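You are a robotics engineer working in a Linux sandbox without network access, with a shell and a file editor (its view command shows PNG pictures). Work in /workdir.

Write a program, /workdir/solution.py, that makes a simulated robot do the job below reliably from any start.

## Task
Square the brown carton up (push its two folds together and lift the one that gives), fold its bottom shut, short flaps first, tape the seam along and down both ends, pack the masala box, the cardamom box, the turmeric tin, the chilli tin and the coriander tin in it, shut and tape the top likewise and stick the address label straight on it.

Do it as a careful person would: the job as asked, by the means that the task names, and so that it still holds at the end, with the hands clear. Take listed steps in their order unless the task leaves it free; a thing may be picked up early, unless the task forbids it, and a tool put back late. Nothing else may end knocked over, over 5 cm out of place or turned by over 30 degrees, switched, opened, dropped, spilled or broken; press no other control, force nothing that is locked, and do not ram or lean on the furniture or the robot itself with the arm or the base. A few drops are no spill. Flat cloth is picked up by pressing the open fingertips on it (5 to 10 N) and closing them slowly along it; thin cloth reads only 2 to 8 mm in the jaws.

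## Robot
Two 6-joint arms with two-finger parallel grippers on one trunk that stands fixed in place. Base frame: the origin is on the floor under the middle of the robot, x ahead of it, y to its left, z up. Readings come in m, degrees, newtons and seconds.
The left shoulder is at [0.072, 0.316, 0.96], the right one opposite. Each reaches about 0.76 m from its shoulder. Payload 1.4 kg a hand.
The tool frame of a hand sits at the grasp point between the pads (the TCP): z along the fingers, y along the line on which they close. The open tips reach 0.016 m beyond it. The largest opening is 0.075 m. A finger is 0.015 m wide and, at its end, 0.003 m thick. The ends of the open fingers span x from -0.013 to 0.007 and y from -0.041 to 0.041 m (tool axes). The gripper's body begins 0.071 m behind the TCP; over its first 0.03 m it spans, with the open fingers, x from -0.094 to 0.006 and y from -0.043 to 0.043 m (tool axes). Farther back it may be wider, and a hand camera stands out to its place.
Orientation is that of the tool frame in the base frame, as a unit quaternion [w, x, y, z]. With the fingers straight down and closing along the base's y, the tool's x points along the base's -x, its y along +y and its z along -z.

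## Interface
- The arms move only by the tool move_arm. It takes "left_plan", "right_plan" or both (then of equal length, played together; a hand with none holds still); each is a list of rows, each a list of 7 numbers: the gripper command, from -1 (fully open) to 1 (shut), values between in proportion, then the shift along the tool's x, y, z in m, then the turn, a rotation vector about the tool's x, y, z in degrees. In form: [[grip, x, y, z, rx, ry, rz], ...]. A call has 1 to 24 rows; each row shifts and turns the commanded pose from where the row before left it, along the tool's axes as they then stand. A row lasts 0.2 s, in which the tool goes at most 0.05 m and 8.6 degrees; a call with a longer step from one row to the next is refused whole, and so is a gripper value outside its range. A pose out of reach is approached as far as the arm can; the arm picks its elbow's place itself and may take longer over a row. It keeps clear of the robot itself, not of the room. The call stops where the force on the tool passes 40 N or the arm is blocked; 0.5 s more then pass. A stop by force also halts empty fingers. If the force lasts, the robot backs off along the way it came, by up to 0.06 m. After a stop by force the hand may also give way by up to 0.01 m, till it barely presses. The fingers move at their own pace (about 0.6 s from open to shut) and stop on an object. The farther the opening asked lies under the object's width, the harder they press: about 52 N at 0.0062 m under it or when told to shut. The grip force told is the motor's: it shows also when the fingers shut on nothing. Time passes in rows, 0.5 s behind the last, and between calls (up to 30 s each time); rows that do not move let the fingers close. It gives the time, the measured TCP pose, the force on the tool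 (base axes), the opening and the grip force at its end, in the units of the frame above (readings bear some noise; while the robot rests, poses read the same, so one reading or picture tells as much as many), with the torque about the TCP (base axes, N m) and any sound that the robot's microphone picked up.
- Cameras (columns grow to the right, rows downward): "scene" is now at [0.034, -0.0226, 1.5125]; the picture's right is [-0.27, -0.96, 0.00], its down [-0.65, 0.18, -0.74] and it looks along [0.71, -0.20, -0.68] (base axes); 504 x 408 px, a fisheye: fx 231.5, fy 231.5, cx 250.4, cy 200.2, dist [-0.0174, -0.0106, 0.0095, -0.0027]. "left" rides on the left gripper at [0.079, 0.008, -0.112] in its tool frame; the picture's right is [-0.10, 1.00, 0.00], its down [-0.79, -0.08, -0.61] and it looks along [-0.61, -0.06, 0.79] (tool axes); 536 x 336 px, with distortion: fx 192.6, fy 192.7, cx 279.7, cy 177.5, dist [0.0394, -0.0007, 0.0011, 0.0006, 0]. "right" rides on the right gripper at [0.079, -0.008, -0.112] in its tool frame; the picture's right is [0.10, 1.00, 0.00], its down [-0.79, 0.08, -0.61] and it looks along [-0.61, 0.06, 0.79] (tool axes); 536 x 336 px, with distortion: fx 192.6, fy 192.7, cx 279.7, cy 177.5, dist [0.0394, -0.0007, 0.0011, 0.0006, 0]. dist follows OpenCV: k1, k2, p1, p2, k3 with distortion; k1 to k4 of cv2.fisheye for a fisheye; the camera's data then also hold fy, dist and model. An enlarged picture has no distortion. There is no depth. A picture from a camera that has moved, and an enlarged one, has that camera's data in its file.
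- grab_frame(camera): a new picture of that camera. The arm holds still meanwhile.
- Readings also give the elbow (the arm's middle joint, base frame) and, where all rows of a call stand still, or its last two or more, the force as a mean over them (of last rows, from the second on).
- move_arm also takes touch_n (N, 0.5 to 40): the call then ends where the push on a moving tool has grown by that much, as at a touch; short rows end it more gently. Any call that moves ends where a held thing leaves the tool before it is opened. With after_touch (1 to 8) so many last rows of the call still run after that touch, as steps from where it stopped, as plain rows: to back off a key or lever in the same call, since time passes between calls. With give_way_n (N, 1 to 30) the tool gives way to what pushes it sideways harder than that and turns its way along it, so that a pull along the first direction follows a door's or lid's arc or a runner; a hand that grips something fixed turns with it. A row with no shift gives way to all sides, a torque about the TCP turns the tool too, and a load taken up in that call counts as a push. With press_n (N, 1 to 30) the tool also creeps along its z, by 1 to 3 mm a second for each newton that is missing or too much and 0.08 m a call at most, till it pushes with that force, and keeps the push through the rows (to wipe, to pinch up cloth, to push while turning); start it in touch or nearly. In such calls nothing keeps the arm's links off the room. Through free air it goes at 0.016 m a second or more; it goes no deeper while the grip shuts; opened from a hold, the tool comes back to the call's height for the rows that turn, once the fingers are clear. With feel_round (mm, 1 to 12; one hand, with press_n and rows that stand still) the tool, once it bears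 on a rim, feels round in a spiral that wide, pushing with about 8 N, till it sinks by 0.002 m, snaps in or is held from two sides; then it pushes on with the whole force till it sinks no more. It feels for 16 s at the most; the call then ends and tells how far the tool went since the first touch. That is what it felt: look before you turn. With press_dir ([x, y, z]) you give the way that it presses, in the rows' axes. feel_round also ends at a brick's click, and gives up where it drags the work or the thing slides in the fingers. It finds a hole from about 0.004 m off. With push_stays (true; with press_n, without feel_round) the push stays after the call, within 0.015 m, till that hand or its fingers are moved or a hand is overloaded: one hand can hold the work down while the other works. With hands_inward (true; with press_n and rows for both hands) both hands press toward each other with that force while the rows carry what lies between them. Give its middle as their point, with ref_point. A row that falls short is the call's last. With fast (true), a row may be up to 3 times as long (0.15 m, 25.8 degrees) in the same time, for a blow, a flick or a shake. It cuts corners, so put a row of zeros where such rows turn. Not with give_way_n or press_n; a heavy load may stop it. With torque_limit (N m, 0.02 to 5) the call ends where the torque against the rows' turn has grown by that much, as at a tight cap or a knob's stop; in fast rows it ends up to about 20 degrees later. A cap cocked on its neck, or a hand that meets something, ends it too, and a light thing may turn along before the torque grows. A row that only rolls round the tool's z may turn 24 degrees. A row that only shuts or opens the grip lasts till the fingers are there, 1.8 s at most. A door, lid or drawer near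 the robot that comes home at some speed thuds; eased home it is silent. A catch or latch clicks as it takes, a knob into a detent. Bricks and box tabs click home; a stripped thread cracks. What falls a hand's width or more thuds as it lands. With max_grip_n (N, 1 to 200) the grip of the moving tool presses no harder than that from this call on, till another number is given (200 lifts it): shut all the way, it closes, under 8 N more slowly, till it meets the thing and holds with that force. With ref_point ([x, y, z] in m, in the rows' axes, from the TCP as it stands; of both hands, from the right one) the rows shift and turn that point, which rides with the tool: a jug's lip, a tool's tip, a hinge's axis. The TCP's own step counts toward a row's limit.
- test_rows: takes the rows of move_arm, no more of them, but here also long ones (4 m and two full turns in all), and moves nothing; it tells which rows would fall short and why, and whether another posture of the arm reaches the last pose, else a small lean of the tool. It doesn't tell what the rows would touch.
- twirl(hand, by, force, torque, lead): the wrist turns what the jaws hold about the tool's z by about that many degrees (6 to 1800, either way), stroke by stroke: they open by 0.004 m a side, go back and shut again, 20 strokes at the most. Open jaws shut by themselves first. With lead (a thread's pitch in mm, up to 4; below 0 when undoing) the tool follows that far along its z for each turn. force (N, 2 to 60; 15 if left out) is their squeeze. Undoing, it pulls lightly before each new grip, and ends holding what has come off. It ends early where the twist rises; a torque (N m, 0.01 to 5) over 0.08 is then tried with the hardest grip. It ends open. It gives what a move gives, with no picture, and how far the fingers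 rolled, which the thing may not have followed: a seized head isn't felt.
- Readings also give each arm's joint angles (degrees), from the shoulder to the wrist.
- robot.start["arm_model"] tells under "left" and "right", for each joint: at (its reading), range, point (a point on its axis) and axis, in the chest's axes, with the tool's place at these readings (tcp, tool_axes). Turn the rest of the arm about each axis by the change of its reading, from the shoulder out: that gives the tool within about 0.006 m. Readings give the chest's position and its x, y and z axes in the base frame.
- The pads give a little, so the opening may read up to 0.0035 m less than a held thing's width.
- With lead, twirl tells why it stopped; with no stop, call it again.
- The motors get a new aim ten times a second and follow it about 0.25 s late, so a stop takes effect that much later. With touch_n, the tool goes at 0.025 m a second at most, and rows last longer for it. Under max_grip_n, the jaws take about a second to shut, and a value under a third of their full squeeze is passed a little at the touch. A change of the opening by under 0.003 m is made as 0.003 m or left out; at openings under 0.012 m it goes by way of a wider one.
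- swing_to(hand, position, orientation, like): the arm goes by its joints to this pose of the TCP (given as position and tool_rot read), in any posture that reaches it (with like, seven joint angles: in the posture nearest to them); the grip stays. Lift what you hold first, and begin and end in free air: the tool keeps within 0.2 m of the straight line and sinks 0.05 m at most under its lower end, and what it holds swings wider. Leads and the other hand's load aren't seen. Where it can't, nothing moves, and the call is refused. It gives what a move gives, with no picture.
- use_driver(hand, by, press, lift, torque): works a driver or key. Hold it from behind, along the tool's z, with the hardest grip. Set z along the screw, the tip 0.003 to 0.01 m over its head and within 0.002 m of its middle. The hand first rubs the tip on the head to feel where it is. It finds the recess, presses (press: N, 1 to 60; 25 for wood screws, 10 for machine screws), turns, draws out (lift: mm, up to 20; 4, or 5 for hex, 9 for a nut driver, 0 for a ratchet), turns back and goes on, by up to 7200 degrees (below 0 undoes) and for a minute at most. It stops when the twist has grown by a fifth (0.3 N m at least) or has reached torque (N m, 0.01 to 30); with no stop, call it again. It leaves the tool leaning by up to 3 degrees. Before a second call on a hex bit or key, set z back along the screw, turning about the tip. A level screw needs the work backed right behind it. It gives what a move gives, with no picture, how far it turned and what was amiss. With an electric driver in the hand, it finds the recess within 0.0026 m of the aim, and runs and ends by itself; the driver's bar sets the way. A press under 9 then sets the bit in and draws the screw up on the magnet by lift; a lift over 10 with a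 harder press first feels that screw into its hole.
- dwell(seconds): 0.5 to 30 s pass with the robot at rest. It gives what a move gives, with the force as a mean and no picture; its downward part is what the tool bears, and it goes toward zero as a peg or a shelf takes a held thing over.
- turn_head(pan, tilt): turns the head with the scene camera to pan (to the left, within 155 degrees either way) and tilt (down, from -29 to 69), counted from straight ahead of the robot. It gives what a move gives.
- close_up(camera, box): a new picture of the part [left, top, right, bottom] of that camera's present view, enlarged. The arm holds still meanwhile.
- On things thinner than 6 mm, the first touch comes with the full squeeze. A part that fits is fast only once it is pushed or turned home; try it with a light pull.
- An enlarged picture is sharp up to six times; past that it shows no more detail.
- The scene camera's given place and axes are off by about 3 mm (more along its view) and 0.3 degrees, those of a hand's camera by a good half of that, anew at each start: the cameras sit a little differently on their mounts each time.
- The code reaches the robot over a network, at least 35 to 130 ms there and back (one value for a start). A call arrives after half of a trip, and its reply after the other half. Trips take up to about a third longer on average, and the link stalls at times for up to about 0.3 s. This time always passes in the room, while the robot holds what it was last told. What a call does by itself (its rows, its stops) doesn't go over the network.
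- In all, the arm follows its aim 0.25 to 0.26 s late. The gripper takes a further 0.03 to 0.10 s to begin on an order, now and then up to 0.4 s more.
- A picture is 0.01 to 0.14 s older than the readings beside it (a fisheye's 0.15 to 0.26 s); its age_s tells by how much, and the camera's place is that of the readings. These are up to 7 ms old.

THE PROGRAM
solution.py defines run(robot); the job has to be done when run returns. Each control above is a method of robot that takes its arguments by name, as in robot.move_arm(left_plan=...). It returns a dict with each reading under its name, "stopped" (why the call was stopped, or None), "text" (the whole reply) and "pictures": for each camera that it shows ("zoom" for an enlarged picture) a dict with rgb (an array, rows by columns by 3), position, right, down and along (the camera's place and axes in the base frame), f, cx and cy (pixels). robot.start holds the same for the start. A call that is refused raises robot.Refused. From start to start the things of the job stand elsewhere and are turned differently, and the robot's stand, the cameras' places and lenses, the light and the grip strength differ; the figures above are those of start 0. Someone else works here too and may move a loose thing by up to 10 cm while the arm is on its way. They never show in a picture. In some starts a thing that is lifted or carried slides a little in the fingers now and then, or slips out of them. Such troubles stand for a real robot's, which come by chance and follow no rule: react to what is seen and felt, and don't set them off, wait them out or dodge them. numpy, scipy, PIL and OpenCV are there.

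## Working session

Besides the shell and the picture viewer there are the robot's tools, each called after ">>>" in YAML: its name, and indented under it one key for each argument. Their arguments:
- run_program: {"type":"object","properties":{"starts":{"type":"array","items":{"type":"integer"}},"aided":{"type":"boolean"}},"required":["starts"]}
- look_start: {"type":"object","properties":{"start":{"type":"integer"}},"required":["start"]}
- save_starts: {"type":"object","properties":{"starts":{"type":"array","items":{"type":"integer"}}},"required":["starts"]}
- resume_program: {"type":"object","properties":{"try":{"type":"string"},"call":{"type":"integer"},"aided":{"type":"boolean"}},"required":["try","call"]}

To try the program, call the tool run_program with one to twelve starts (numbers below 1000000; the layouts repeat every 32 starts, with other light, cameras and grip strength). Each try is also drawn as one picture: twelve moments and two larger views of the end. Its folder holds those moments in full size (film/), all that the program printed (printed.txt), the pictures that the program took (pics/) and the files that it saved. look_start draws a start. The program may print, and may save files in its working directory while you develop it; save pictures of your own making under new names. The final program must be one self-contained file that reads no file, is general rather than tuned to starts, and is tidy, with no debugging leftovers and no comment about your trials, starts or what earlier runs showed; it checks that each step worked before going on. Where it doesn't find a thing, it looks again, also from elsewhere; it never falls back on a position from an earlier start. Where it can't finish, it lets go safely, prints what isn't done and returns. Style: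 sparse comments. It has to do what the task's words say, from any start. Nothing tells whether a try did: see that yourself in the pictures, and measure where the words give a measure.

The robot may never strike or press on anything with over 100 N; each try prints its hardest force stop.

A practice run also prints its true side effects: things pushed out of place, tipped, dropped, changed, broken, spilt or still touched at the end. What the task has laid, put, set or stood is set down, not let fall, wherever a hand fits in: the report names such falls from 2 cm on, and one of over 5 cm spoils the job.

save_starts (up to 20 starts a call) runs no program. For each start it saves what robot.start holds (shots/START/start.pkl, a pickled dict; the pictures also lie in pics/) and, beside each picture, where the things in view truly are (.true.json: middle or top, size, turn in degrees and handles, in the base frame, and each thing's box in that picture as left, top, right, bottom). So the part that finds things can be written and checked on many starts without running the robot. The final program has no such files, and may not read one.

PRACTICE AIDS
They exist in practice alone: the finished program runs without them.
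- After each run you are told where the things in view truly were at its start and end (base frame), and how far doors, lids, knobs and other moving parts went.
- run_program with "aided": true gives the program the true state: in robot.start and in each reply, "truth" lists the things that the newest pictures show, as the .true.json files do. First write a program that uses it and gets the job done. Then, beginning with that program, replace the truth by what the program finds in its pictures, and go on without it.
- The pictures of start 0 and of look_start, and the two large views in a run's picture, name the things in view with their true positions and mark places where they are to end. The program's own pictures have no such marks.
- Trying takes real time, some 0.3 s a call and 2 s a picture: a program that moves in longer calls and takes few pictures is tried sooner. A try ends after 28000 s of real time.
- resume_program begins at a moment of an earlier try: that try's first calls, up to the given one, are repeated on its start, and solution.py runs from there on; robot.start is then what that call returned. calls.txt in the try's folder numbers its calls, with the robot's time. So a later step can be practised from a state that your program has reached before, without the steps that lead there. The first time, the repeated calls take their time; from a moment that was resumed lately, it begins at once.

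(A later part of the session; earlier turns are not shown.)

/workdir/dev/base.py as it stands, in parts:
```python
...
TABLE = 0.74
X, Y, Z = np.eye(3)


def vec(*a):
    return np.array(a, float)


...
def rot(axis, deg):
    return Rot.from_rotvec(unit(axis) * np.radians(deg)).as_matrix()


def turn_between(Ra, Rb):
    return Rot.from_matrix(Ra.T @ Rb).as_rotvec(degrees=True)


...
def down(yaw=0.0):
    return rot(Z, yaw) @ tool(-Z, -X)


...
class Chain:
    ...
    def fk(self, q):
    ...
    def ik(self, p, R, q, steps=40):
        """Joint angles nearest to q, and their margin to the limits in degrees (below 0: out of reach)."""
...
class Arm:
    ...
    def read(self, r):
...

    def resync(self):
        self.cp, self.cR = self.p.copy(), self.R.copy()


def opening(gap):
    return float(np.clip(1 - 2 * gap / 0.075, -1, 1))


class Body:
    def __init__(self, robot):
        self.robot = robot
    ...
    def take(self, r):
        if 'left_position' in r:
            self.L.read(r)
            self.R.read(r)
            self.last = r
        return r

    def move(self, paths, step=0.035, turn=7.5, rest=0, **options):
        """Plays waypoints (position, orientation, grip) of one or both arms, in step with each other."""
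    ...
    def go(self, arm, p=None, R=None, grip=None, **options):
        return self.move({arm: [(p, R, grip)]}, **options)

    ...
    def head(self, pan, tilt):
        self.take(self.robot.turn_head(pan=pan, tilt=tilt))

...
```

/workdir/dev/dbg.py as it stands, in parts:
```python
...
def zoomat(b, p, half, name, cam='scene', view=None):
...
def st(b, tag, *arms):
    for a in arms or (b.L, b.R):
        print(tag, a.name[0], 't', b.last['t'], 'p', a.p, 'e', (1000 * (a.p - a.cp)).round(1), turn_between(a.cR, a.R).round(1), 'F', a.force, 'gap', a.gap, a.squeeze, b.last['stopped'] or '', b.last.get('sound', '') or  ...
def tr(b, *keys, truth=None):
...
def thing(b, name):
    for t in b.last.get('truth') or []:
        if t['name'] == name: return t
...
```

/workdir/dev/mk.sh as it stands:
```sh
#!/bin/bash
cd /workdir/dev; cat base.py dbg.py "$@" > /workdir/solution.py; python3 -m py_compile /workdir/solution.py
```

```bash
cd /workdir/dev; python3 - <<'E'
import re
s=open('base.py').read()
s=s.replace('''    def resync(self):
        self.cp, self.cR = self.p.copy(), self.R.copy()
''','''    def resync(self):
        self.cp, self.cR = self.p.copy(), self.R.copy()

    def loaded(self, p, R, force, at=None):
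        """The command under which the soft arm rests at p, R while it pushes with that force."""
        q, _ = self.chain.ik(p, R, self.q)
        _, _, P, A = self.chain.fk(q)
        tau = np.cross(A, (p if at is None else at) - P) @ force
        return self.chain.fk(q + tau / STIFFNESS)[:2]
''')
s=s.replace("X, Y, Z = np.eye(3)\n","X, Y, Z = np.eye(3)\nSTIFFNESS = np.array([350.0, 350.0, 350.0, 10.0, 11.0, 10.0])\n")
open('base.py','w').write(s)
E
cat > e5.py <<'E'
def run(robot):
    b = Body(robot); L, R = b.L, b.R
    b.head(0, 58)
    RL = rot(X, -40) @ rot(Y, -5) @ down(); RR = rot(X, 5) @ rot(Y, -5) @ down()
    b.move({L: [(vec(0.415, 0.255, 0.85), RL, 1), (vec(0.415, 0.255, 0.775),)], R: [(vec(0.415, -0.197, 0.86), RR, 1), (vec(0.415, -0.197, 0.775),)]})
    b.move({L: [(vec(0.415, 0.255, 0.751),)], R: [(vec(0.415, -0.197, 0.757),)]}, step=0.005); st(b, 'down')
    b.go(R, R.cp + 0.06 * Y, step=0.008); tr(b, 'now', 'brown carton')
    RR = rot(X, 30) @ rot(Y, -5) @ down()
    l = L.cp.copy()
    for z in (0.762, 0.764, 0.760, 0.766):
        b.move({R: [(vec(0.415, -0.16, z), RR)], L: [(l, RL)]}, step=0.01)
        b.go(R, vec(0.415, -0.142, z), RR, step=0.006)
        b.go(R, R.cp + (z - R.p[2]) * Z)
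        c = R.cp.copy(); c[1] = -0.130
        for F in (4, 8, 12, 16, 20, 24, 28):
            b.move({R: [R.loaded(c, RR, F * Y)], L: [L.loaded(l, RL, -F * Y - 2 * Z)]}, step=0.005, turn=2)
            w = thing(b, 'brown carton left wall')
            print(z, F, 'R', R.p, R.force, turn_between(RR, R.R).round(0), 'L', L.p, L.force, w and w['now'], thing(b, 'brown carton')['tilt'])
            if w and w['now'] > 4: break
        zoomat(b, vec(0.4, 0.05, 0.8), 70, 'arc')
        if w and w['now'] > 4: break
        b.move({R: [(c - 0.01 * Y, RR)], L: [(l, RL)]}, step=0.01)
E
./mk.sh e5.py
```

```text
(no output)
```

>>> run_program:
  starts: [28]
  aided: true

```text
start 28: the program ran to its end; ended at 66 s after 53 calls; force stops 0; side effects: spice carton back is still touched; picture: runs/013_start28/film.png
truly, at the start (base frame, m): brown carton middle [0.415, 0.075, 0.742], turned -90.0 degrees; masala box middle [0.49, 0.444, 0.758], turned -144.0 degrees; brown carton inside top [0.37, 0.075, 0.818], turned -90.0 degrees; cardamom box middle [0.553, 0.277, 0.758], turned 27.0 degrees; turmeric tin middle [0.27, 0.364, 0.76], turned -55.0 degrees; chilli tin middle [0.374, 0.37, 0.76], turned 18.0 degrees; coriander tin middle [0.624, 0.187, 0.76], turned -115.0 degrees; address label middle [0.405, -0.43, 0.815], turned -90.0 degrees; label feeder middle [0.431, -0.43, 0.777], turned -90.0 degrees; red tape gun middle [0.438, -0.281, 0.769], turned 2.0 degrees; brown carton left bottom flap middle [0.33, 0.11, 0.748], turned to 0.0 degrees (shut 90.0, open 0.0); brown carton left wall middle [0.415, 0.11, 0.748], turned to 2.0 degrees (shut 90.0, open 0.0); brown carton front bottom flap middle [0.326, 0.075, 0.742], turned to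 0.0 degrees (shut 90.0, open 0.0); brown carton left top flap middle [0.5, 0.11, 0.748], turned to 0.0 degrees (shut 90.0, open 0.0); brown carton right bottom flap middle [0.33, -0.11, 0.744], turned to -0.0 degrees (shut 90.0, open 0.0); brown carton front top flap middle [0.504, 0.075, 0.742], turned to 0.0 degrees (shut 90.0, open 0.0)
truly, at the end (base frame, m): brown carton middle [0.414, 0.121, 0.742], turned -89.0 degrees; masala box middle [0.49, 0.444, 0.758], turned -144.0 degrees; brown carton inside top [0.369, 0.12, 0.819], turned -89.0 degrees; cardamom box middle [0.554, 0.284, 0.758], turned 22.0 degrees; turmeric tin middle [0.27, 0.364, 0.76], turned -55.0 degrees; chilli tin middle [0.374, 0.37, 0.76], turned 18.0 degrees; coriander tin middle [0.624, 0.187, 0.76], turned -115.0 degrees; address label middle [0.405, -0.43, 0.815], turned -90.0 degrees; brown carton right wall middle [0.418, -0.064, 0.744], turned to 2.0 degrees (shut 90.0, open 0.0); brown carton left wall middle [0.413, 0.156, 0.748], turned to 2.0 degrees (shut 90.0, open 0.0); brown carton back wall middle [0.417, -0.029, 0.751], turned to 178.0 degrees (shut 90.0, open 0.0); brown carton right bottom flap middle [0.333, -0.066, 0.744], turned to 0.0 degrees (shut 90.0, open 0.0); brown carton left top flap middle [0.498, 0.158, 0.748], turned to 0.0 degrees (shut 90.0, open 0.0); brown carton left bottom flap middle [0.328, 0.154, 0.748], turned to 0.0 degrees (shut 90.0, open 0.0); brown carton back bottom flap middle [0.328, -0.031, 0.751], turned to 0.0 degrees (shut 90.0, open 0.0); brown carton back top flap middle [0.506, -0.027, 0.751], turned to 0.0 degrees (shut 90.0, open 0.0)
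truly, parts that move: brown carton left bottom flap turns from 90 (shut) to 0 (open) degrees: 0 at the start, 0 to 0 on the way, 0 at the end; brown carton left wall turns from 90 (shut) to 0 (open) degrees: 2 at the start, 2 to 2.9 on the way, 2 at the end; brown carton front bottom flap turns from 90 (shut) to 0 (open) degrees: 0 at the start, 0 to 0.1 on the way, 0.1 at the end; brown carton left top flap turns from 90 (shut) to 0 (open) degrees: 0 at the start, 0 to 0 on the way, 0 at the end; brown carton right bottom flap turns from 90 (shut) to 0 (open) degrees: -0 at the start, -0 to -0 on the way, 0 at the end; brown carton front top flap turns from 90 (shut) to 0 (open) degrees: 0 at the start, 0 to 0.1 on the way, 0.1 at the end; brown carton right wall turns from 90 (shut) to 0 (open) degrees: 2 at the start, 2 to 2.9 on the way, 2 at the end; brown carton back wall turns from 90 (shut) to 0 (open) degrees: 178 at the start, 177.1 to 178 on the way, 178 at the end
 [0.4126 0.2498 0.7539] [ 0.3 24.6 -1.8] 2.4 0
0.764 4 R [ 0.412  -0.1296  0.7642] [ 4.7 -6.6  0. ] [-0.  1. -0.] L [0.4131 0.2524 0.7514] [4.  4.4 1.5] 2.0 0
0.764 8 R [ 0.4134 -0.1281  0.7646] [ 2.1 -6.8 -1.2] [-1.  0. -0.] L [0.4164 0.2523 0.7524] [-1.8  5.7  0.7] 2.0 0
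0.764 12 R [ 0.4141 -0.127   0.765 ] [ 3.4 -9.8  0.4] [-1.  0. -0.] L [0.4151 0.2517 0.7525] [-0.5  8.3  1. ] 2.0 0
0.764 16 R [ 0.4151 -0.1257  0.7652] [  0.2 -13.   -0.9] [-1. -0. -1.] L [0.4147 0.251  0.7528] [-0.6 13.  -0.5] 2.0 0
0.764 20 R [ 0.4157 -0.1244  0.7657] [  3.7 -16.6  -2.1] [-1. -0. -1.] L [0.4144 0.2503 0.7535] [-3.6 15.3  1.1] 2.1 0
0.764 24 R [ 0.418  -0.1232  0.7667] [  2.6 -19.7  -0.6] [-2. -1. -1.] L [0.4135 0.2497 0.7537] [-3.2 18.5  0.5] 2.3 0
0.764 28 R [ 0.4213 -0.1219  0.7684] [ -1.3 -24.   -0.1] [-2. -1. -1.] L [0.4125 0.2491 0.754 ] [ 1.4 23.9  1.2] 2.9 0
0.76 4 R [ 0.4141 -0.1288  0.7612] [ 1.6 -7.   3.4] [-1.  0. -1.] L [0.414  0.2537 0.7519] [0.3 4.5 0.8] 2.0 0
0.76 8 R [ 0.4145 -0.1281  0.7605] [-4.5 -8.4  2.3] [-1.  0. -0.] L [0.4141 0.2527 0.7524] [-2.6  5.1  1.5] 2.0 0
0.76 12 R [ 0.4145 -0.1265  0.7609] [  3.9 -12.7   4.5] [-1. -0. -0.] L [0.413  0.2516 0.7528] [ 3.2 12.3  2. ] 2.0 0
0.76 16 R [ 0.4149 -0.1256  0.761 ] [ -3.5 -17.1   3.8] [-1. -0. -1.] L [0.4131 0.2511 0.7534] [-0.2 14.2  2.1] 2.0 0
0.76 20 R [ 0.416  -0.1241  0.7614] [ -0.9 -19.4   4. ] [-2. -0. -1.] L [0.413  0.2501 0.7534] [ 0.8 19.   0.6] 2.0 0
0.76 24 R [ 0.4177 -0.1233  0.7622] [  0.6 -22.3   0.9] [-2. -1. -1.] L [0.4124 0.2497 0.7538] [-1.5 21.3  0.6] 2.0 0
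0.76 28 R [ 0.4208 -0.1216  0.7634] [ -3.7 -24.9   1.7] [-2. -1. -1.] L [0.4121 0.2493 0.7539] [-2.4 22.9  0.3] 2.2 0
0.766 4 R [ 0.4113 -0.1293  0.767 ] [ 1.  -5.7 -1.2] [-1.  1. -0.] L [0.4144 0.2531 0.7519] [2.6 5.1 0.1] 2.0 0
0.766 8 R [ 0.4139 -0.1143  0.7759] [ 3.1 -0.4 -1.3] [-5.  1. -0.] L [0.4138 0.2456 0.7574] [-2.2 -0.2  1.8] 2.0 2
0.766 12 R [ 0.4146 -0.1048  0.7812] [ 0.5  0.6 -0.3] [-8.  1.  0.] L [0.4103 0.2356 0.7646] [-1.9 -0.1  0.7] 2.0 0
0.766 16 R [ 0.4151 -0.0969  0.7869] [-0.1 -1.6 -0.9] [-11.   1.   0.] L [0.4079 0.2278 0.7706] [-0.3  0.   0.6] 2.0 0
0.766 20 R [ 0.4146 -0.0883  0.7935] [-0.3 -0.5 -0.7] [-14.   1.   0.] L [0.4068 0.22   0.7774] [-2.9 -1.3  1.7] 2.0 0
0.766 24 R [ 0.4149 -0.0809  0.8008] [-0.2  1.2 -0.8] [-17.   2.   0.] L [0.4049 0.213  0.7844] [-4.3 -0.6  2.8] 2.0 0
0.766 28 R [ 0.4162 -0.0736  0.8091] [ 1.  -1.1 -0.4] [-20.   2.  -0.] L [0.4035 0.2075 0.7924] [-2.8 -0.6  1. ] 2.0 0
```

```bash
cd /workdir/dev; cat > e5.py <<'E'
def run(robot):
    b = Body(robot); L, R = b.L, b.R
    b.head(0, 58)
    RL = rot(X, -40) @ rot(Y, -5) @ down(); RR = rot(X, 5) @ rot(Y, -5) @ down()
    b.move({L: [(vec(0.415, 0.255, 0.85), RL, 1), (vec(0.415, 0.255, 0.775),)], R: [(vec(0.415, -0.197, 0.86), RR, 1), (vec(0.415, -0.197, 0.775),)]})
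    b.move({L: [(vec(0.415, 0.255, 0.751),)], R: [(vec(0.415, -0.197, 0.757),)]}, step=0.005); st(b, 'down')
    b.go(R, R.cp + 0.06 * Y, step=0.008); tr(b, 'now', 'brown carton')
    RR = rot(X, 30) @ rot(Y, -5) @ down()
    l = L.cp.copy()
    z = 0.763
    b.move({R: [(vec(0.415, -0.16, z), RR)], L: [(l, RL)]}, step=0.01)
    b.go(R, vec(0.415, -0.142, z), RR, step=0.006)
    b.go(R, R.cp + (z - R.p[2]) * Z)
    c = R.cp.copy(); c[1] = -0.130
    def ang():
        w = thing(b, 'brown carton left wall') or thing(b, 'brown carton right wall')
        return w and w['now']
    for F in (8, 16, 24, 24, 24, 28, 28, 28, 30, 32, 34, 36, 38, 40):
        b.move({R: [R.loaded(c, RR, F * Y)], L: [L.loaded(l, RL, -F * Y - 3 * Z)]}, step=0.005, turn=2, rest=1)
        print(b.last['t'], F, 'R', R.p, R.force, 'L', L.p, L.force, ang(), thing(b, 'brown carton')['tilt'])
        if ang() > 5: break
    zoomat(b, vec(0.4, 0.05, 0.8), 70, 'arc')
    for th in (20, 35, 50, 70, 90):
        a = np.radians(th)
        p = c + vec(0, 0.15 * (1 - np.cos(a)), 0.145 * np.sin(a) - 0.005)
        F = 0.13 / (0.089 * np.sin(a)) + 1
        Rr = rot(X, min(th, 60) * 0.6) @ RR
        b.move({R: [R.loaded(p, Rr, F * Y)], L: [L.loaded(l, RL, -F * Y - 3 * Z)]}, step=0.008, turn=3)
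        zoomat(b, vec(0.4, 0.05, 0.8), 70, 'arc'); b.last['truth'] = b.truth
        print(b.last['t'], th, 'R', R.p, R.force, 'L', L.p, L.force, ang(), thing(b, 'brown carton'))
    b.go(R, R.cp + vec(0, -0.1, 0.03), step=0.01)
    for i in range(3):
        zoomat(b, vec(0.4, 0.05, 0.8), 70, 'free'); tr(b, 'now', 'brown carton', truth=b.truth)
        b.take(robot.dwell(seconds=4))
E
./mk.sh e5.py
```

```text
(no output)
```

>>> run_program:
  starts: [28]
  aided: true

```text
start 28: the program ran to its end; ended at 64 s after 40 calls; force stops 0; side effects: spice carton left is still touched; picture: runs/014_start28/film.png
truly, at the start (base frame, m): brown carton middle [0.415, 0.075, 0.742], turned -90.0 degrees; masala box middle [0.49, 0.444, 0.758], turned -144.0 degrees; brown carton inside top [0.37, 0.075, 0.818], turned -90.0 degrees; cardamom box middle [0.553, 0.277, 0.758], turned 27.0 degrees; turmeric tin middle [0.27, 0.364, 0.76], turned -55.0 degrees; chilli tin middle [0.374, 0.37, 0.76], turned 18.0 degrees; coriander tin middle [0.624, 0.187, 0.76], turned -115.0 degrees; address label middle [0.405, -0.43, 0.815], turned -90.0 degrees; label feeder middle [0.431, -0.43, 0.777], turned -90.0 degrees; red tape gun middle [0.438, -0.281, 0.769], turned 2.0 degrees; brown carton left bottom flap middle [0.33, 0.11, 0.748], turned to 0.0 degrees (shut 90.0, open 0.0); brown carton left wall middle [0.415, 0.11, 0.748], turned to 2.0 degrees (shut 90.0, open 0.0); brown carton front bottom flap middle [0.326, 0.075, 0.742], turned to 0.0 degrees (shut 90.0, open 0.0); brown carton left top flap middle [0.5, 0.11, 0.748], turned to 0.0 degrees (shut 90.0, open 0.0); brown carton right bottom flap middle [0.33, -0.11, 0.744],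 turned to -0.0 degrees (shut 90.0, open 0.0); brown carton front top flap middle [0.504, 0.075, 0.742], turned to 0.0 degrees (shut 90.0, open 0.0)
truly, at the end (base frame, m): brown carton middle [0.431, 0.129, 0.742], turned -91.0 degrees; masala box middle [0.49, 0.444, 0.758], turned -144.0 degrees; brown carton inside top [0.386, 0.13, 0.819], turned -91.0 degrees; cardamom box middle [0.554, 0.287, 0.758], turned 17.0 degrees; turmeric tin middle [0.27, 0.364, 0.76], turned -55.0 degrees; chilli tin middle [0.374, 0.37, 0.76], turned 18.0 degrees; coriander tin middle [0.624, 0.187, 0.76], turned -115.0 degrees; address label middle [0.405, -0.43, 0.815], turned -90.0 degrees; brown carton left wall middle [0.432, 0.177, 0.786], turned to 33.1 degrees (shut 90.0, open 0.0); brown carton left bottom flap middle [0.347, 0.179, 0.786], turned to 0.0 degrees (shut 90.0, open 0.0); brown carton left top flap middle [0.517, 0.175, 0.786], turned to 0.0 degrees (shut 90.0, open 0.0); brown carton back wall middle [0.428, 0.003, 0.828], turned to 146.9 degrees (shut 90.0, open 0.0); brown carton front bottom flap middle [0.342, 0.131, 0.742], turned to 0.1 degrees (shut 90.0, open 0.0); brown carton right wall middle [0.427, -0.045, 0.783], turned to 33.1 degrees (shut 90.0, open 0.0); brown carton back bottom flap middle [0.339, 0.005, 0.828], turned to 0.0 degrees (shut 90.0, open 0.0); brown carton front top flap middle [0.519, 0.127, 0.742], turned to 0.6 degrees (shut 90.0, open 0.0)
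truly, parts that move: brown carton left bottom flap turns from 90 (shut) to 0 (open) degrees: 0 at the start, 0 to 0 on the way, 0 at the end; brown carton left wall turns from 90 (shut) to 0 (open) degrees: 2 at the start, 2 to 91.9 on the way, 33.1 at the end; brown carton front bottom flap turns from 90 (shut) to 0 (open) degrees: 0 at the start, 0 to 0.1 on the way, 0.1 at the end; brown carton left top flap turns from 90 (shut) to 0 (open) degrees: 0 at the start, 0 to 0 on the way, 0 at the end; brown carton right bottom flap turns from 90 (shut) to 0 (open) degrees: -0 at the start, -0 to -0 on the way, -0 at the end; brown carton front top flap turns from 90 (shut) to 0 (open) degrees: 0 at the start, 0 to 0.6 on the way, 0.6 at the end; brown carton right wall turns from 90 (shut) to 0 (open) degrees: 2 at the start, 2 to 91.9 on the way, 33.1 at the end; brown carton back wall turns from 90 (shut) to 0 (open) degrees: 178 at the start, 88.1 to 178 on the way, 146.9 at the end
2 30 R [ 0.4194 -0.1211  0.7681] [ -1.  -26.5   1.4] L [0.4135 0.2489 0.7537] [ 0.4 25.4  0.9] 2.1 0
24.4 32 R [ 0.4209 -0.1208  0.7682] [ -3.8 -28.    1.7] L [0.4126 0.2486 0.7536] [ 2.7 29.1  1.6] 2.1 0
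25.5 34 R [ 0.4232 -0.1201  0.7687] [ -3.4 -29.6   2.1] L [0.4121 0.2475 0.754 ] [ 0.9 30.  -1.5] 2.3 0
   [t=27.1] STOP stopped in row 3 (right hand): the arm was blocked; the commanded pose is now the measured one
27.1 36 R [ 0.4244 -0.1272  0.7661] [ 1.9 -5.2  1.8] L [0.4123 0.2533 0.7518] [0.5 8.  2.6] 2.0 0
   [t=31.5] STOP stopped in row 20 (right hand): the arm was blocked; the commanded pose is now the measured one
31.5 38 R [ 0.4267 -0.126   0.7668] [ 2.7 -4.6 -1.2] L [0.408  0.2529 0.7523] [-1.5  6.4  1.8] 2.1 0
   [t=36.2] STOP stopped in row 21 (right hand): the arm was blocked; the commanded pose is now the measured one
36.2 40 R [ 0.43  -0.125  0.77 ] [-1.6 -6.4 -1.2] L [0.405  0.2535 0.7521] [1.1 7.  1.7] 3.3 0
38.5 20 R [ 0.4221 -0.1257  0.8018] [  4.8 -10.7  -1.7] L [0.4079 0.2539 0.7514] [-1.9 10.5  3.6] 3.9 {'name': 'brown carton', 'centre': [0.414, 0.136, 0.751], 'size': [0.22, 0.101, 0.004], 'yaw': -87.0, 'tilt': 5, 'foot_top_z': [0.74, 0.762]}
40.3 35 R [ 0.4168 -0.1034  0.8423] [ 4.2 -8.4  1.1] L [0.4108 0.2551 0.7499] [ 0.  10.4  4.2] 35.6 {'name': 'brown carton', 'centre': [0.414, 0.137, 0.742], 'size': [0.22, 0.101, 0.004], 'yaw': -88.0, 'tilt': 0, 'foot_top_z': [0.74, 0.743]}
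42.1 50 R [ 0.4128 -0.0728  0.876 ] [ 3.  -4.   0.1] L [0.414  0.2554 0.75  ] [2.1 9.3 4.9] 53.8 {'name': 'brown carton', 'centre': [0.425, 0.136, 0.742], 'size': [0.22, 0.101, 0.004], 'yaw': -92.0, 'tilt': 0, 'foot_top_z': [0.74, 0.744]}
44.5 70 R [ 0.4126 -0.0283  0.9015] [-0.6 -3.1 -0.4] L [0.414  0.2556 0.75  ] [0.6 8.  4.8] 73.3 {'name': 'brown carton', 'centre': [0.428, 0.136, 0.743], 'size': [0.22, 0.101, 0.004], 'yaw': -92.0, 'tilt': 1, 'foot_top_z': [0.741, 0.745]}
46.7 90 R [0.4095 0.0231 0.9158] [-3.6 -3.9  2.1] L [0.4144 0.2551 0.75  ] [0.2 5.4 2.6] 91.9 {'name': 'brown carton', 'centre': [0.429, 0.135, 0.747], 'size': [0.22, 0.101, 0.004], 'yaw': -92.0, 'tilt': 2, 'foot_top_z': [0.741, 0.752]}
   truth: bbf=0; brown carton [0.431, 0.129, 0.742] yaw -91.0 tilt 0; btf=0; bw=147; fbf=0; lbf=0; ltf=0; lw=33; rw=33
   truth: bbf=0; brown carton [0.431, 0.129, 0.742] yaw -91.0 tilt 0; bw=147; fbf=0; ftf=1; lbf=0; ltf=0; lw=33; rw=33
   truth: bbf=0; brown carton [0.431, 0.129, 0.742] yaw -91.0 tilt 0; bw=147; fbf=0; ftf=1; lbf=0; ltf=0; lw=33; rw=33
```

```bash
cd /workdir; ls; ls runs; cat dev/base.py; cat dev/dbg.py; cat dev/mk.sh
```

```text
__pycache__
dev
mont.py
pics
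runs
shots
solution.py
start0
003_start1
004_start4
005_start4
006_start4
007_start4
008_start4
009_start4
010_start4
011_start28
012_start28
013_start28
014_start28
import numpy as np
import cv2
from scipy.spatial.transform import Rotation as Rot
from scipy.optimize import least_squares

TABLE = 0.74
X, Y, Z = np.eye(3)
STIFFNESS = np.array([350.0, 350.0, 350.0, 10.0, 11.0, 10.0])


def vec(*a):
    return np.array(a, float)


def unit(v):
    v = np.asarray(v, float)
    return v / np.linalg.norm(v)


def rot(axis, deg):
    return Rot.from_rotvec(unit(axis) * np.radians(deg)).as_matrix()


def turn_between(Ra, Rb):
    return Rot.from_matrix(Ra.T @ Rb).as_rotvec(degrees=True)


def tool(z, x):
    """Tool frame with the fingers along z and the camera on the side of x."""
    z = unit(z)
    x = unit(np.asarray(x, float) - z * np.dot(x, z))
    return np.column_stack([x, np.cross(z, x), z])


def down(yaw=0.0):
    return rot(Z, yaw) @ tool(-Z, -X)


def wrap(a, period=360.0):
    return (a + period / 2) % period - period / 2


class Chain:
    def __init__(self, model, chest):
        used = [0, 1, 3, 4, 5, 6]
        self.at = np.radians(np.array(model['at'])[used])
        self.limits = np.radians(np.array(model['range'])[used])
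        self.points = np.array(model['point'])[used] + chest
        self.axes = np.array([unit(a) for a in np.array(model['axis'])[used]])
        self.cross = [np.cross(np.eye(3), a) for a in self.axes]
        self.tcp = np.array(model['tcp']) + chest
        self.R = Rot.from_matrix(np.array(model['tool_axes']).T).as_matrix()

    def fk(self, q):
        R, t, P, A = np.eye(3), np.zeros(3), [], []
        for i in range(6):
            P.append(R @ self.points[i] + t)
            A.append(R @ self.axes[i])
            a, K = q[i] - self.at[i], self.cross[i]
            r = np.eye(3) + np.sin(a) * K + (1 - np.cos(a)) * K @ K
            t = t + R @ (self.points[i] - r @ self.points[i])
            R = R @ r
        return R @ self.tcp + t, R @ self.R, np.array(P), np.array(A)

    def ik(self, p, R, q, steps=40):
        """Joint angles nearest to q, and their margin to the limits in degrees (below 0: out of reach)."""
        q = np.array(q, float)
        for _ in range(steps):
            pc, Rc, P, A = self.fk(q)
            e = np.r_[p - pc, 0.2 * Rot.from_matrix(R @ Rc.T).as_rotvec()]
            if np.linalg.norm(e) < 2e-4:
                return q, np.degrees(np.minimum(q - self.limits[:, 0], self.limits[:, 1] - q).min())
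            J = np.vstack([np.cross(A, pc - P).T, 0.2 * A.T])
            d = J.T @ np.linalg.solve(J @ J.T + 1e-4 * np.eye(6), e)
            q = q + d * min(1.0, 0.4 / np.abs(d).max())
        return q, -99.0


class Arm:
    def __init__(self, name, start):
        self.name = name
        self.side = 1 if name == 'left' else -1
        self.chain = Chain(start['arm_model'][name], np.array(start['chest position']))
        self.read(start)
        self.resync()
        self.grip = -1.0 if self.gap > 0.07 else 1.0

    def read(self, r):
        n = self.name
        w, x, y, z = r[n + '_tool_rot']
        self.p = np.array(r[n + '_position'])
        self.R = Rot.from_quat([x, y, z, w]).as_matrix()
        self.q = np.radians(np.array(r[n + '_joint angles'])[[0, 1, 3, 4, 5, 6]])
        self.force = np.array(r.get(n + '_mean force', r[n + '_contact_force']))
        self.torque = np.array(r[n + '_wrist_torque'])
        self.gap = r[n + '_finger_gap']
        self.squeeze = r[n + '_gripper_force']

    def resync(self):
        self.cp, self.cR = self.p.copy(), self.R.copy()

    def loaded(self, p, R, force, at=None):
        """The command under which the soft arm rests at p, R while it pushes with that force."""
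        q, _ = self.chain.ik(p, R, self.q)
        _, _, P, A = self.chain.fk(q)
        tau = np.cross(A, (p if at is None else at) - P) @ force
        return self.chain.fk(q + tau / STIFFNESS)[:2]


def opening(gap):
    return float(np.clip(1 - 2 * gap / 0.075, -1, 1))


class Body:
    def __init__(self, robot):
        self.robot = robot
        self.L, self.R = Arm('left', robot.start), Arm('right', robot.start)
        self.last = robot.start

    def take(self, r):
        if 'left_position' in r:
            self.L.read(r)
            self.R.read(r)
            self.last = r
        return r

    def move(self, paths, step=0.035, turn=7.5, rest=0, **options):
        """Plays waypoints (position, orientation, grip) of one or both arms, in step with each other."""
        rows = {a: [] for a in paths}
        now = {a: (a.cp, a.cR, a.grip) for a in paths}
        for k in range(max(len(w) for w in paths.values())):
            goal = {}
            for a, way in paths.items():
                w = list(way[min(k, len(way) - 1)]) + [None, None]
                goal[a] = tuple(now[a][i] if w[i] is None else w[i] for i in range(3))
            n = max(1, *(int(np.ceil(max(np.linalg.norm(goal[a][0] - now[a][0]) / step,
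                                         np.linalg.norm(turn_between(now[a][1], goal[a][1])) / turn) - 1e-6))
                         for a in paths))
            for a in paths:
                (p0, R0, _), (p1, R1, g) = now[a], goal[a]
                d = turn_between(R0, R1) / n
                for i in range(n):
                    Ri = R0 @ Rot.from_rotvec(d * i, degrees=True).as_matrix()
                    rows[a].append([float(v) for v in (g, *(Ri.T @ (p1 - p0) / n), *d)])
            now = goal
        for a in paths:
            rows[a] += [[float(now[a][2])] + [0.0] * 6] * rest
        total = len(next(iter(rows.values())))
        size = int(np.ceil(total / np.ceil(total / 24)))
        for i in range(0, total, size):
            r = self.take(self.robot.move_arm(**{a.name + '_plan': rows[a][i:i + size] for a in paths}, **options))
            if r['stopped']:
                for a in paths:
                    a.resync()
                    a.grip = rows[a][i][0]
                return r['stopped']
        for a in paths:
            a.cp, a.cR, a.grip = np.array(now[a][0]), np.array(now[a][1]), now[a][2]
        return None

    def go(self, arm, p=None, R=None, grip=None, **options):
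        return self.move({arm: [(p, R, grip)]}, **options)

    def arc(self, arm, p, R, n=10):
        """Waypoints to a pose along a straight line in the joints."""
        q0, _ = arm.chain.ik(arm.cp, arm.cR, arm.q)
        q1, _ = solve(arm, p, R)
        return [arm.chain.fk(q0 + (q1 - q0) * i / n)[:2] for i in range(1, n)] + [(p, R)]

    def head(self, pan, tilt):
        self.take(self.robot.turn_head(pan=pan, tilt=tilt))

    def frame(self, camera):
        return View(self.robot.grab_frame(camera=camera)['pictures'][camera])


def solve(arm, p, R):
    heading = -arm.side * np.arctan2(p[1] - 0.3 * arm.side, p[0] - 0.06)
    best = (None, -1e9)
    for j4, j6 in ((30, 0), (30, 80), (30, -80), (-20, 0)):
        q, m = arm.chain.ik(p, R, np.r_[heading, np.radians([35, 80, j4, 90, j6])])
        if m > best[1]:
            best = (q, m)
        if m > 0:
            break
    return best


class View:
    def __init__(self, pic):
        self.rgb = np.asarray(pic['rgb'])
        self.o = np.array(pic['position'], float)
        self.R = Rot.from_matrix(np.column_stack([pic['right'], pic['down'], pic['along']])).as_matrix()
        self.K = np.array([[pic['f'], 0, pic['cx']], [0, pic.get('fy', pic['f']), pic['cy']], [0, 0, 1.0]])
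        self.fisheye = pic.get('model') == 'fisheye'
        self.dist = np.array(pic.get('dist', np.zeros(5)), float)

    def project(self, points):
        c = (np.asarray(points, float) - self.o) @ self.R
        flat = c.reshape(-1, 3)
        k = self.dist
        if self.fisheye:
            r = np.hypot(flat[:, 0], flat[:, 1]) + 1e-12
            t = np.arctan2(r, flat[:, 2])
            s = t * (1 + k[0] * t ** 2 + k[1] * t ** 4 + k[2] * t ** 6 + k[3] * t ** 8) / r
            u, v = flat[:, 0] * s, flat[:, 1] * s
        else:
            x, y = (flat[:, :2] / np.maximum(flat[:, 2:], 1e-3)).T
            r2 = np.minimum(x * x + y * y, 9.0)
            s = 1 + k[0] * r2 + k[1] * r2 ** 2
            u = x * s + 2 * k[2] * x * y + k[3] * (r2 + 2 * x * x)
            v = y * s + k[2] * (r2 + 2 * y * y) + 2 * k[3] * x * y
        uv = np.stack([u * self.K[0, 0] + self.K[0, 2], v * self.K[1, 1] + self.K[1, 2]], -1)
        return uv.reshape(c.shape[:-1] + (2,))

    def rays(self, uv):
        uv = np.asarray(uv, float)
        undo = cv2.fisheye.undistortPoints if self.fisheye else cv2.undistortPoints
        n = undo(uv.reshape(-1, 1, 2), self.K, self.dist).reshape(-1, 2)
        return (np.c_[n, np.ones(len(n))] @ self.R.T).reshape(uv.shape[:-1] + (3,))

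    def on_plane(self, uv, z):
        d = self.rays(uv)
        return self.o + d * (z - self.o[2]) / d[..., 2:]

# ---- development helpers ----
from PIL import Image
import pickle, time
np.set_printoptions(precision=4, suppress=True, linewidth=200)
NPIC = [0]
def save(v, name):
    NPIC[0] += 1
    Image.fromarray(v.rgb if hasattr(v, 'rgb') else v).save('p%02d_%s.png' % (NPIC[0], name))
    if hasattr(v, 'rgb'):
        pickle.dump(v.__dict__, open('p%02d_%s.pkl' % (NPIC[0], name), 'wb'))
def zoomat(b, p, half, name, cam='scene', view=None):
    v = view or getattr(b, 'sceneview', None) if cam == 'scene' else view
    if v is None:
        v = b.frame(cam)
        if cam == 'scene': b.sceneview = v
    u = v.project(p)
    h, w = v.rgb.shape[:2]
    u = np.clip(u, half, [w - half, h - half])
    r = b.robot.close_up(camera=cam, box=[float(u[0] - half), float(u[1] - half), float(u[0] + half), float(u[1] + half)])
    b.truth = r.get('truth')
    z = View(r['pictures']['zoom']); save(z, name); return z
def st(b, tag, *arms):
    for a in arms or (b.L, b.R):
        print(tag, a.name[0], 't', b.last['t'], 'p', a.p, 'e', (1000 * (a.p - a.cp)).round(1), turn_between(a.cR, a.R).round(1), 'F', a.force, 'gap', a.gap, a.squeeze, b.last['stopped'] or '', b.last.get('sound', '') or '')
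def tr(b, *keys, truth=None):
    T = truth or b.last.get('truth') or []
    out = []
    for t in T:
        n = t['name'].replace('brown carton ', '')
        if 'now' in t and (not keys or 'now' in keys):
            out.append('%s=%.0f' % (''.join(w[0] for w in n.split()), t['now']))
        elif any(k == t['name'] for k in keys):
            out.append('%s %s yaw %s tilt %s' % (n, t.get('centre', t.get('top')), t.get('yaw'), t.get('tilt')))
    print('   truth:', '; '.join(sorted(out)))
def thing(b, name):
    for t in b.last.get('truth') or []:
        if t['name'] == name: return t
_take = Body.take
_KNOWN = ('stopped', 'text', 't', 'truth', 'pictures', 'chest', 'head pan', '_position', '_tool_rot', '_contact_force', '_mean force', '_wrist_torque', '_finger_gap', '_gripper_force', '_joint angles', '_elbow', 'joints allow')
NCALL = [0]
def _logtake(self, r):
    for k in r:
        if k != 't' and not any(s in k for s in _KNOWN if s != 't'):
            print('   [t=%s] %s: %s' % (r.get('t'), k, r[k]))
    if r.get('stopped'): print('   [t=%s] STOP %s' % (r.get('t'), r['stopped']))
    return _take(self, r)
Body.take = _logtake
JLOG = []
_move = Body.move
def _logmove(self, paths, *a, **k):
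    r = _move(self, paths, *a, **k)
    if not r:
        for arm in paths:
            qc, _ = arm.chain.ik(arm.cp, arm.cR, arm.q)
            p, _, P, A = arm.chain.fk(arm.q)
            tau = np.cross(A, p - P) @ arm.force + A @ arm.torque
            JLOG.append((arm.name, self.last['t'], arm.q.copy(), qc - arm.q, tau))
        pickle.dump(JLOG, open('jlog.pkl', 'wb'))
    return r
Body.move = _logmove
_KNOWN += ('stops so far',)
#!/bin/bash
cd /workdir/dev; cat base.py dbg.py "$@" > /workdir/solution.py; python3 -m py_compile /workdir/solution.py
```

```bash
cd /workdir; cat dev/e5.py; cat dev/off.py; cat dev/lay.py; cat shots/28/*.true.json | head -150
```

```text
def run(robot):
    b = Body(robot); L, R = b.L, b.R
    b.head(0, 58)
    RL = rot(X, -40) @ rot(Y, -5) @ down(); RR = rot(X, 5) @ rot(Y, -5) @ down()
    b.move({L: [(vec(0.415, 0.255, 0.85), RL, 1), (vec(0.415, 0.255, 0.775),)], R: [(vec(0.415, -0.197, 0.86), RR, 1), (vec(0.415, -0.197, 0.775),)]})
    b.move({L: [(vec(0.415, 0.255, 0.751),)], R: [(vec(0.415, -0.197, 0.757),)]}, step=0.005); st(b, 'down')
    b.go(R, R.cp + 0.06 * Y, step=0.008); tr(b, 'now', 'brown carton')
    RR = rot(X, 30) @ rot(Y, -5) @ down()
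    l = L.cp.copy()
    z = 0.763
    b.move({R: [(vec(0.415, -0.16, z), RR)], L: [(l, RL)]}, step=0.01)
    b.go(R, vec(0.415, -0.142, z), RR, step=0.006)
    b.go(R, R.cp + (z - R.p[2]) * Z)
    c = R.cp.copy(); c[1] = -0.130
    def ang():
        w = thing(b, 'brown carton left wall') or thing(b, 'brown carton right wall')
        return w and w['now']
    for F in (8, 16, 24, 24, 24, 28, 28, 28, 30, 32, 34, 36, 38, 40):
        b.move({R: [R.loaded(c, RR, F * Y)], L: [L.loaded(l, RL, -F * Y - 3 * Z)]}, step=0.005, turn=2, rest=1)
        print(b.last['t'], F, 'R', R.p, R.force, 'L', L.p, L.force, ang(), thing(b, 'brown carton')['tilt'])
        if ang() > 5: break
    zoomat(b, vec(0.4, 0.05, 0.8), 70, 'arc')
    for th in (20, 35, 50, 70, 90):
        a = np.radians(th)
        p = c + vec(0, 0.15 * (1 - np.cos(a)), 0.145 * np.sin(a) - 0.005)
        F = 0.13 / (0.089 * np.sin(a)) + 1
        Rr = rot(X, min(th, 60) * 0.6) @ RR
        b.move({R: [R.loaded(p, Rr, F * Y)], L: [L.loaded(l, RL, -F * Y - 3 * Z)]}, step=0.008, turn=3)
        zoomat(b, vec(0.4, 0.05, 0.8), 70, 'arc'); b.last['truth'] = b.truth
        print(b.last['t'], th, 'R', R.p, R.force, 'L', L.p, L.force, ang(), thing(b, 'brown carton'))
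    b.go(R, R.cp + vec(0, -0.1, 0.03), step=0.01)
    for i in range(3):
        zoomat(b, vec(0.4, 0.05, 0.8), 70, 'free'); tr(b, 'now', 'brown carton', truth=b.truth)
        b.take(robot.dwell(seconds=4))
import sys; sys.path.insert(0,'/workdir/dev')
from base import *
import pickle
np.set_printoptions(precision=3, suppress=True, linewidth=200)
S=pickle.load(open('/workdir/shots/4/start.pkl','rb'))
L,R=Arm('left',S),Arm('right',S)
def loadview(f):
    v=View.__new__(View); v.__dict__.update(pickle.load(open(f,'rb'))); return v
def chk(a,p,Rm,tag=''):
    q,m=solve(a,np.array(p,float),Rm); print(tag,a.name,np.array(p),np.degrees(q).round(0),round(m,1)); return m
from off import *
import json
def layout(s):
    T={}
    for c in ['scene','left','right']:
        for t in json.load(open(f'/workdir/shots/{s}/pics/000_{c}.true.json'))['things']: T[t['name']]=t
    return T
def flat(T):
    t=T['brown carton inside']; u=rot(Z,t['yaw'])@X; w=rot(Z,t['yaw'])@Y
    return np.array(t['top'])*vec(1,1,0)+0.045*w+0.075*u,u,w
if __name__=='__main__':
  W=np.full((4*420,8*260,3),255,np.uint8)
  for s in range(32):
    T=layout(s); c,u,w=flat(T)
    def px(p): return (int(s%8*260+130-(p[1])*190),int(s//8*420+300-p[0]*190))
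    im=np.full((330,520,3),255,np.uint8)
    def px(p): return (int(260-p[1]*380),int(330-p[0]*380))
    def rect(c,u,w,a,b,col): cv2.polylines(im,[np.array([px(c+u*i*a/2+w*j*b/2) for i,j in((1,1),(1,-1),(-1,-1),(-1,1))])],True,col,2)
    rect(c,u,w,0.37,0.25,(0,100,160)); rect(c,u,w,0.37,0.1,(0,100,160))
    for k,t in T.items():
        if 'size' in t and 'carton' not in k:
            if 'tin' in k: cv2.circle(im,px(t['centre']),10,(0,150,0),2)
            else: rect(np.array(t['centre']),rot(Z,t['yaw'])@X,rot(Z,t['yaw'])@Y,*t['size'][:2],(0,0,255) if 'gun' in k else (200,0,0))
    for y in(0.3,-0.3): cv2.circle(im,px((0.06,y)),5,(0,0,0),-1); cv2.circle(im,px((0.06,y)),int(0.48*380),(200,200,200),1)
    cv2.putText(im,'%d yaw %d'%(s,T['brown carton inside']['yaw']),(5,20),0,0.7,(0,0,0),2); cv2.rectangle(im,(0,0),(519,329),(0,0,0),1)
    globals().setdefault('ims',[]).append(im)
  cv2.imwrite('/tmp/a.png',cv2.resize(np.vstack([np.hstack(ims[i:i+4]) for i in range(0,32,4)]),None,fx=.7,fy=.7,interpolation=cv2.INTER_AREA))cat: 'shots/28/*.true.json': No such file or directory
```

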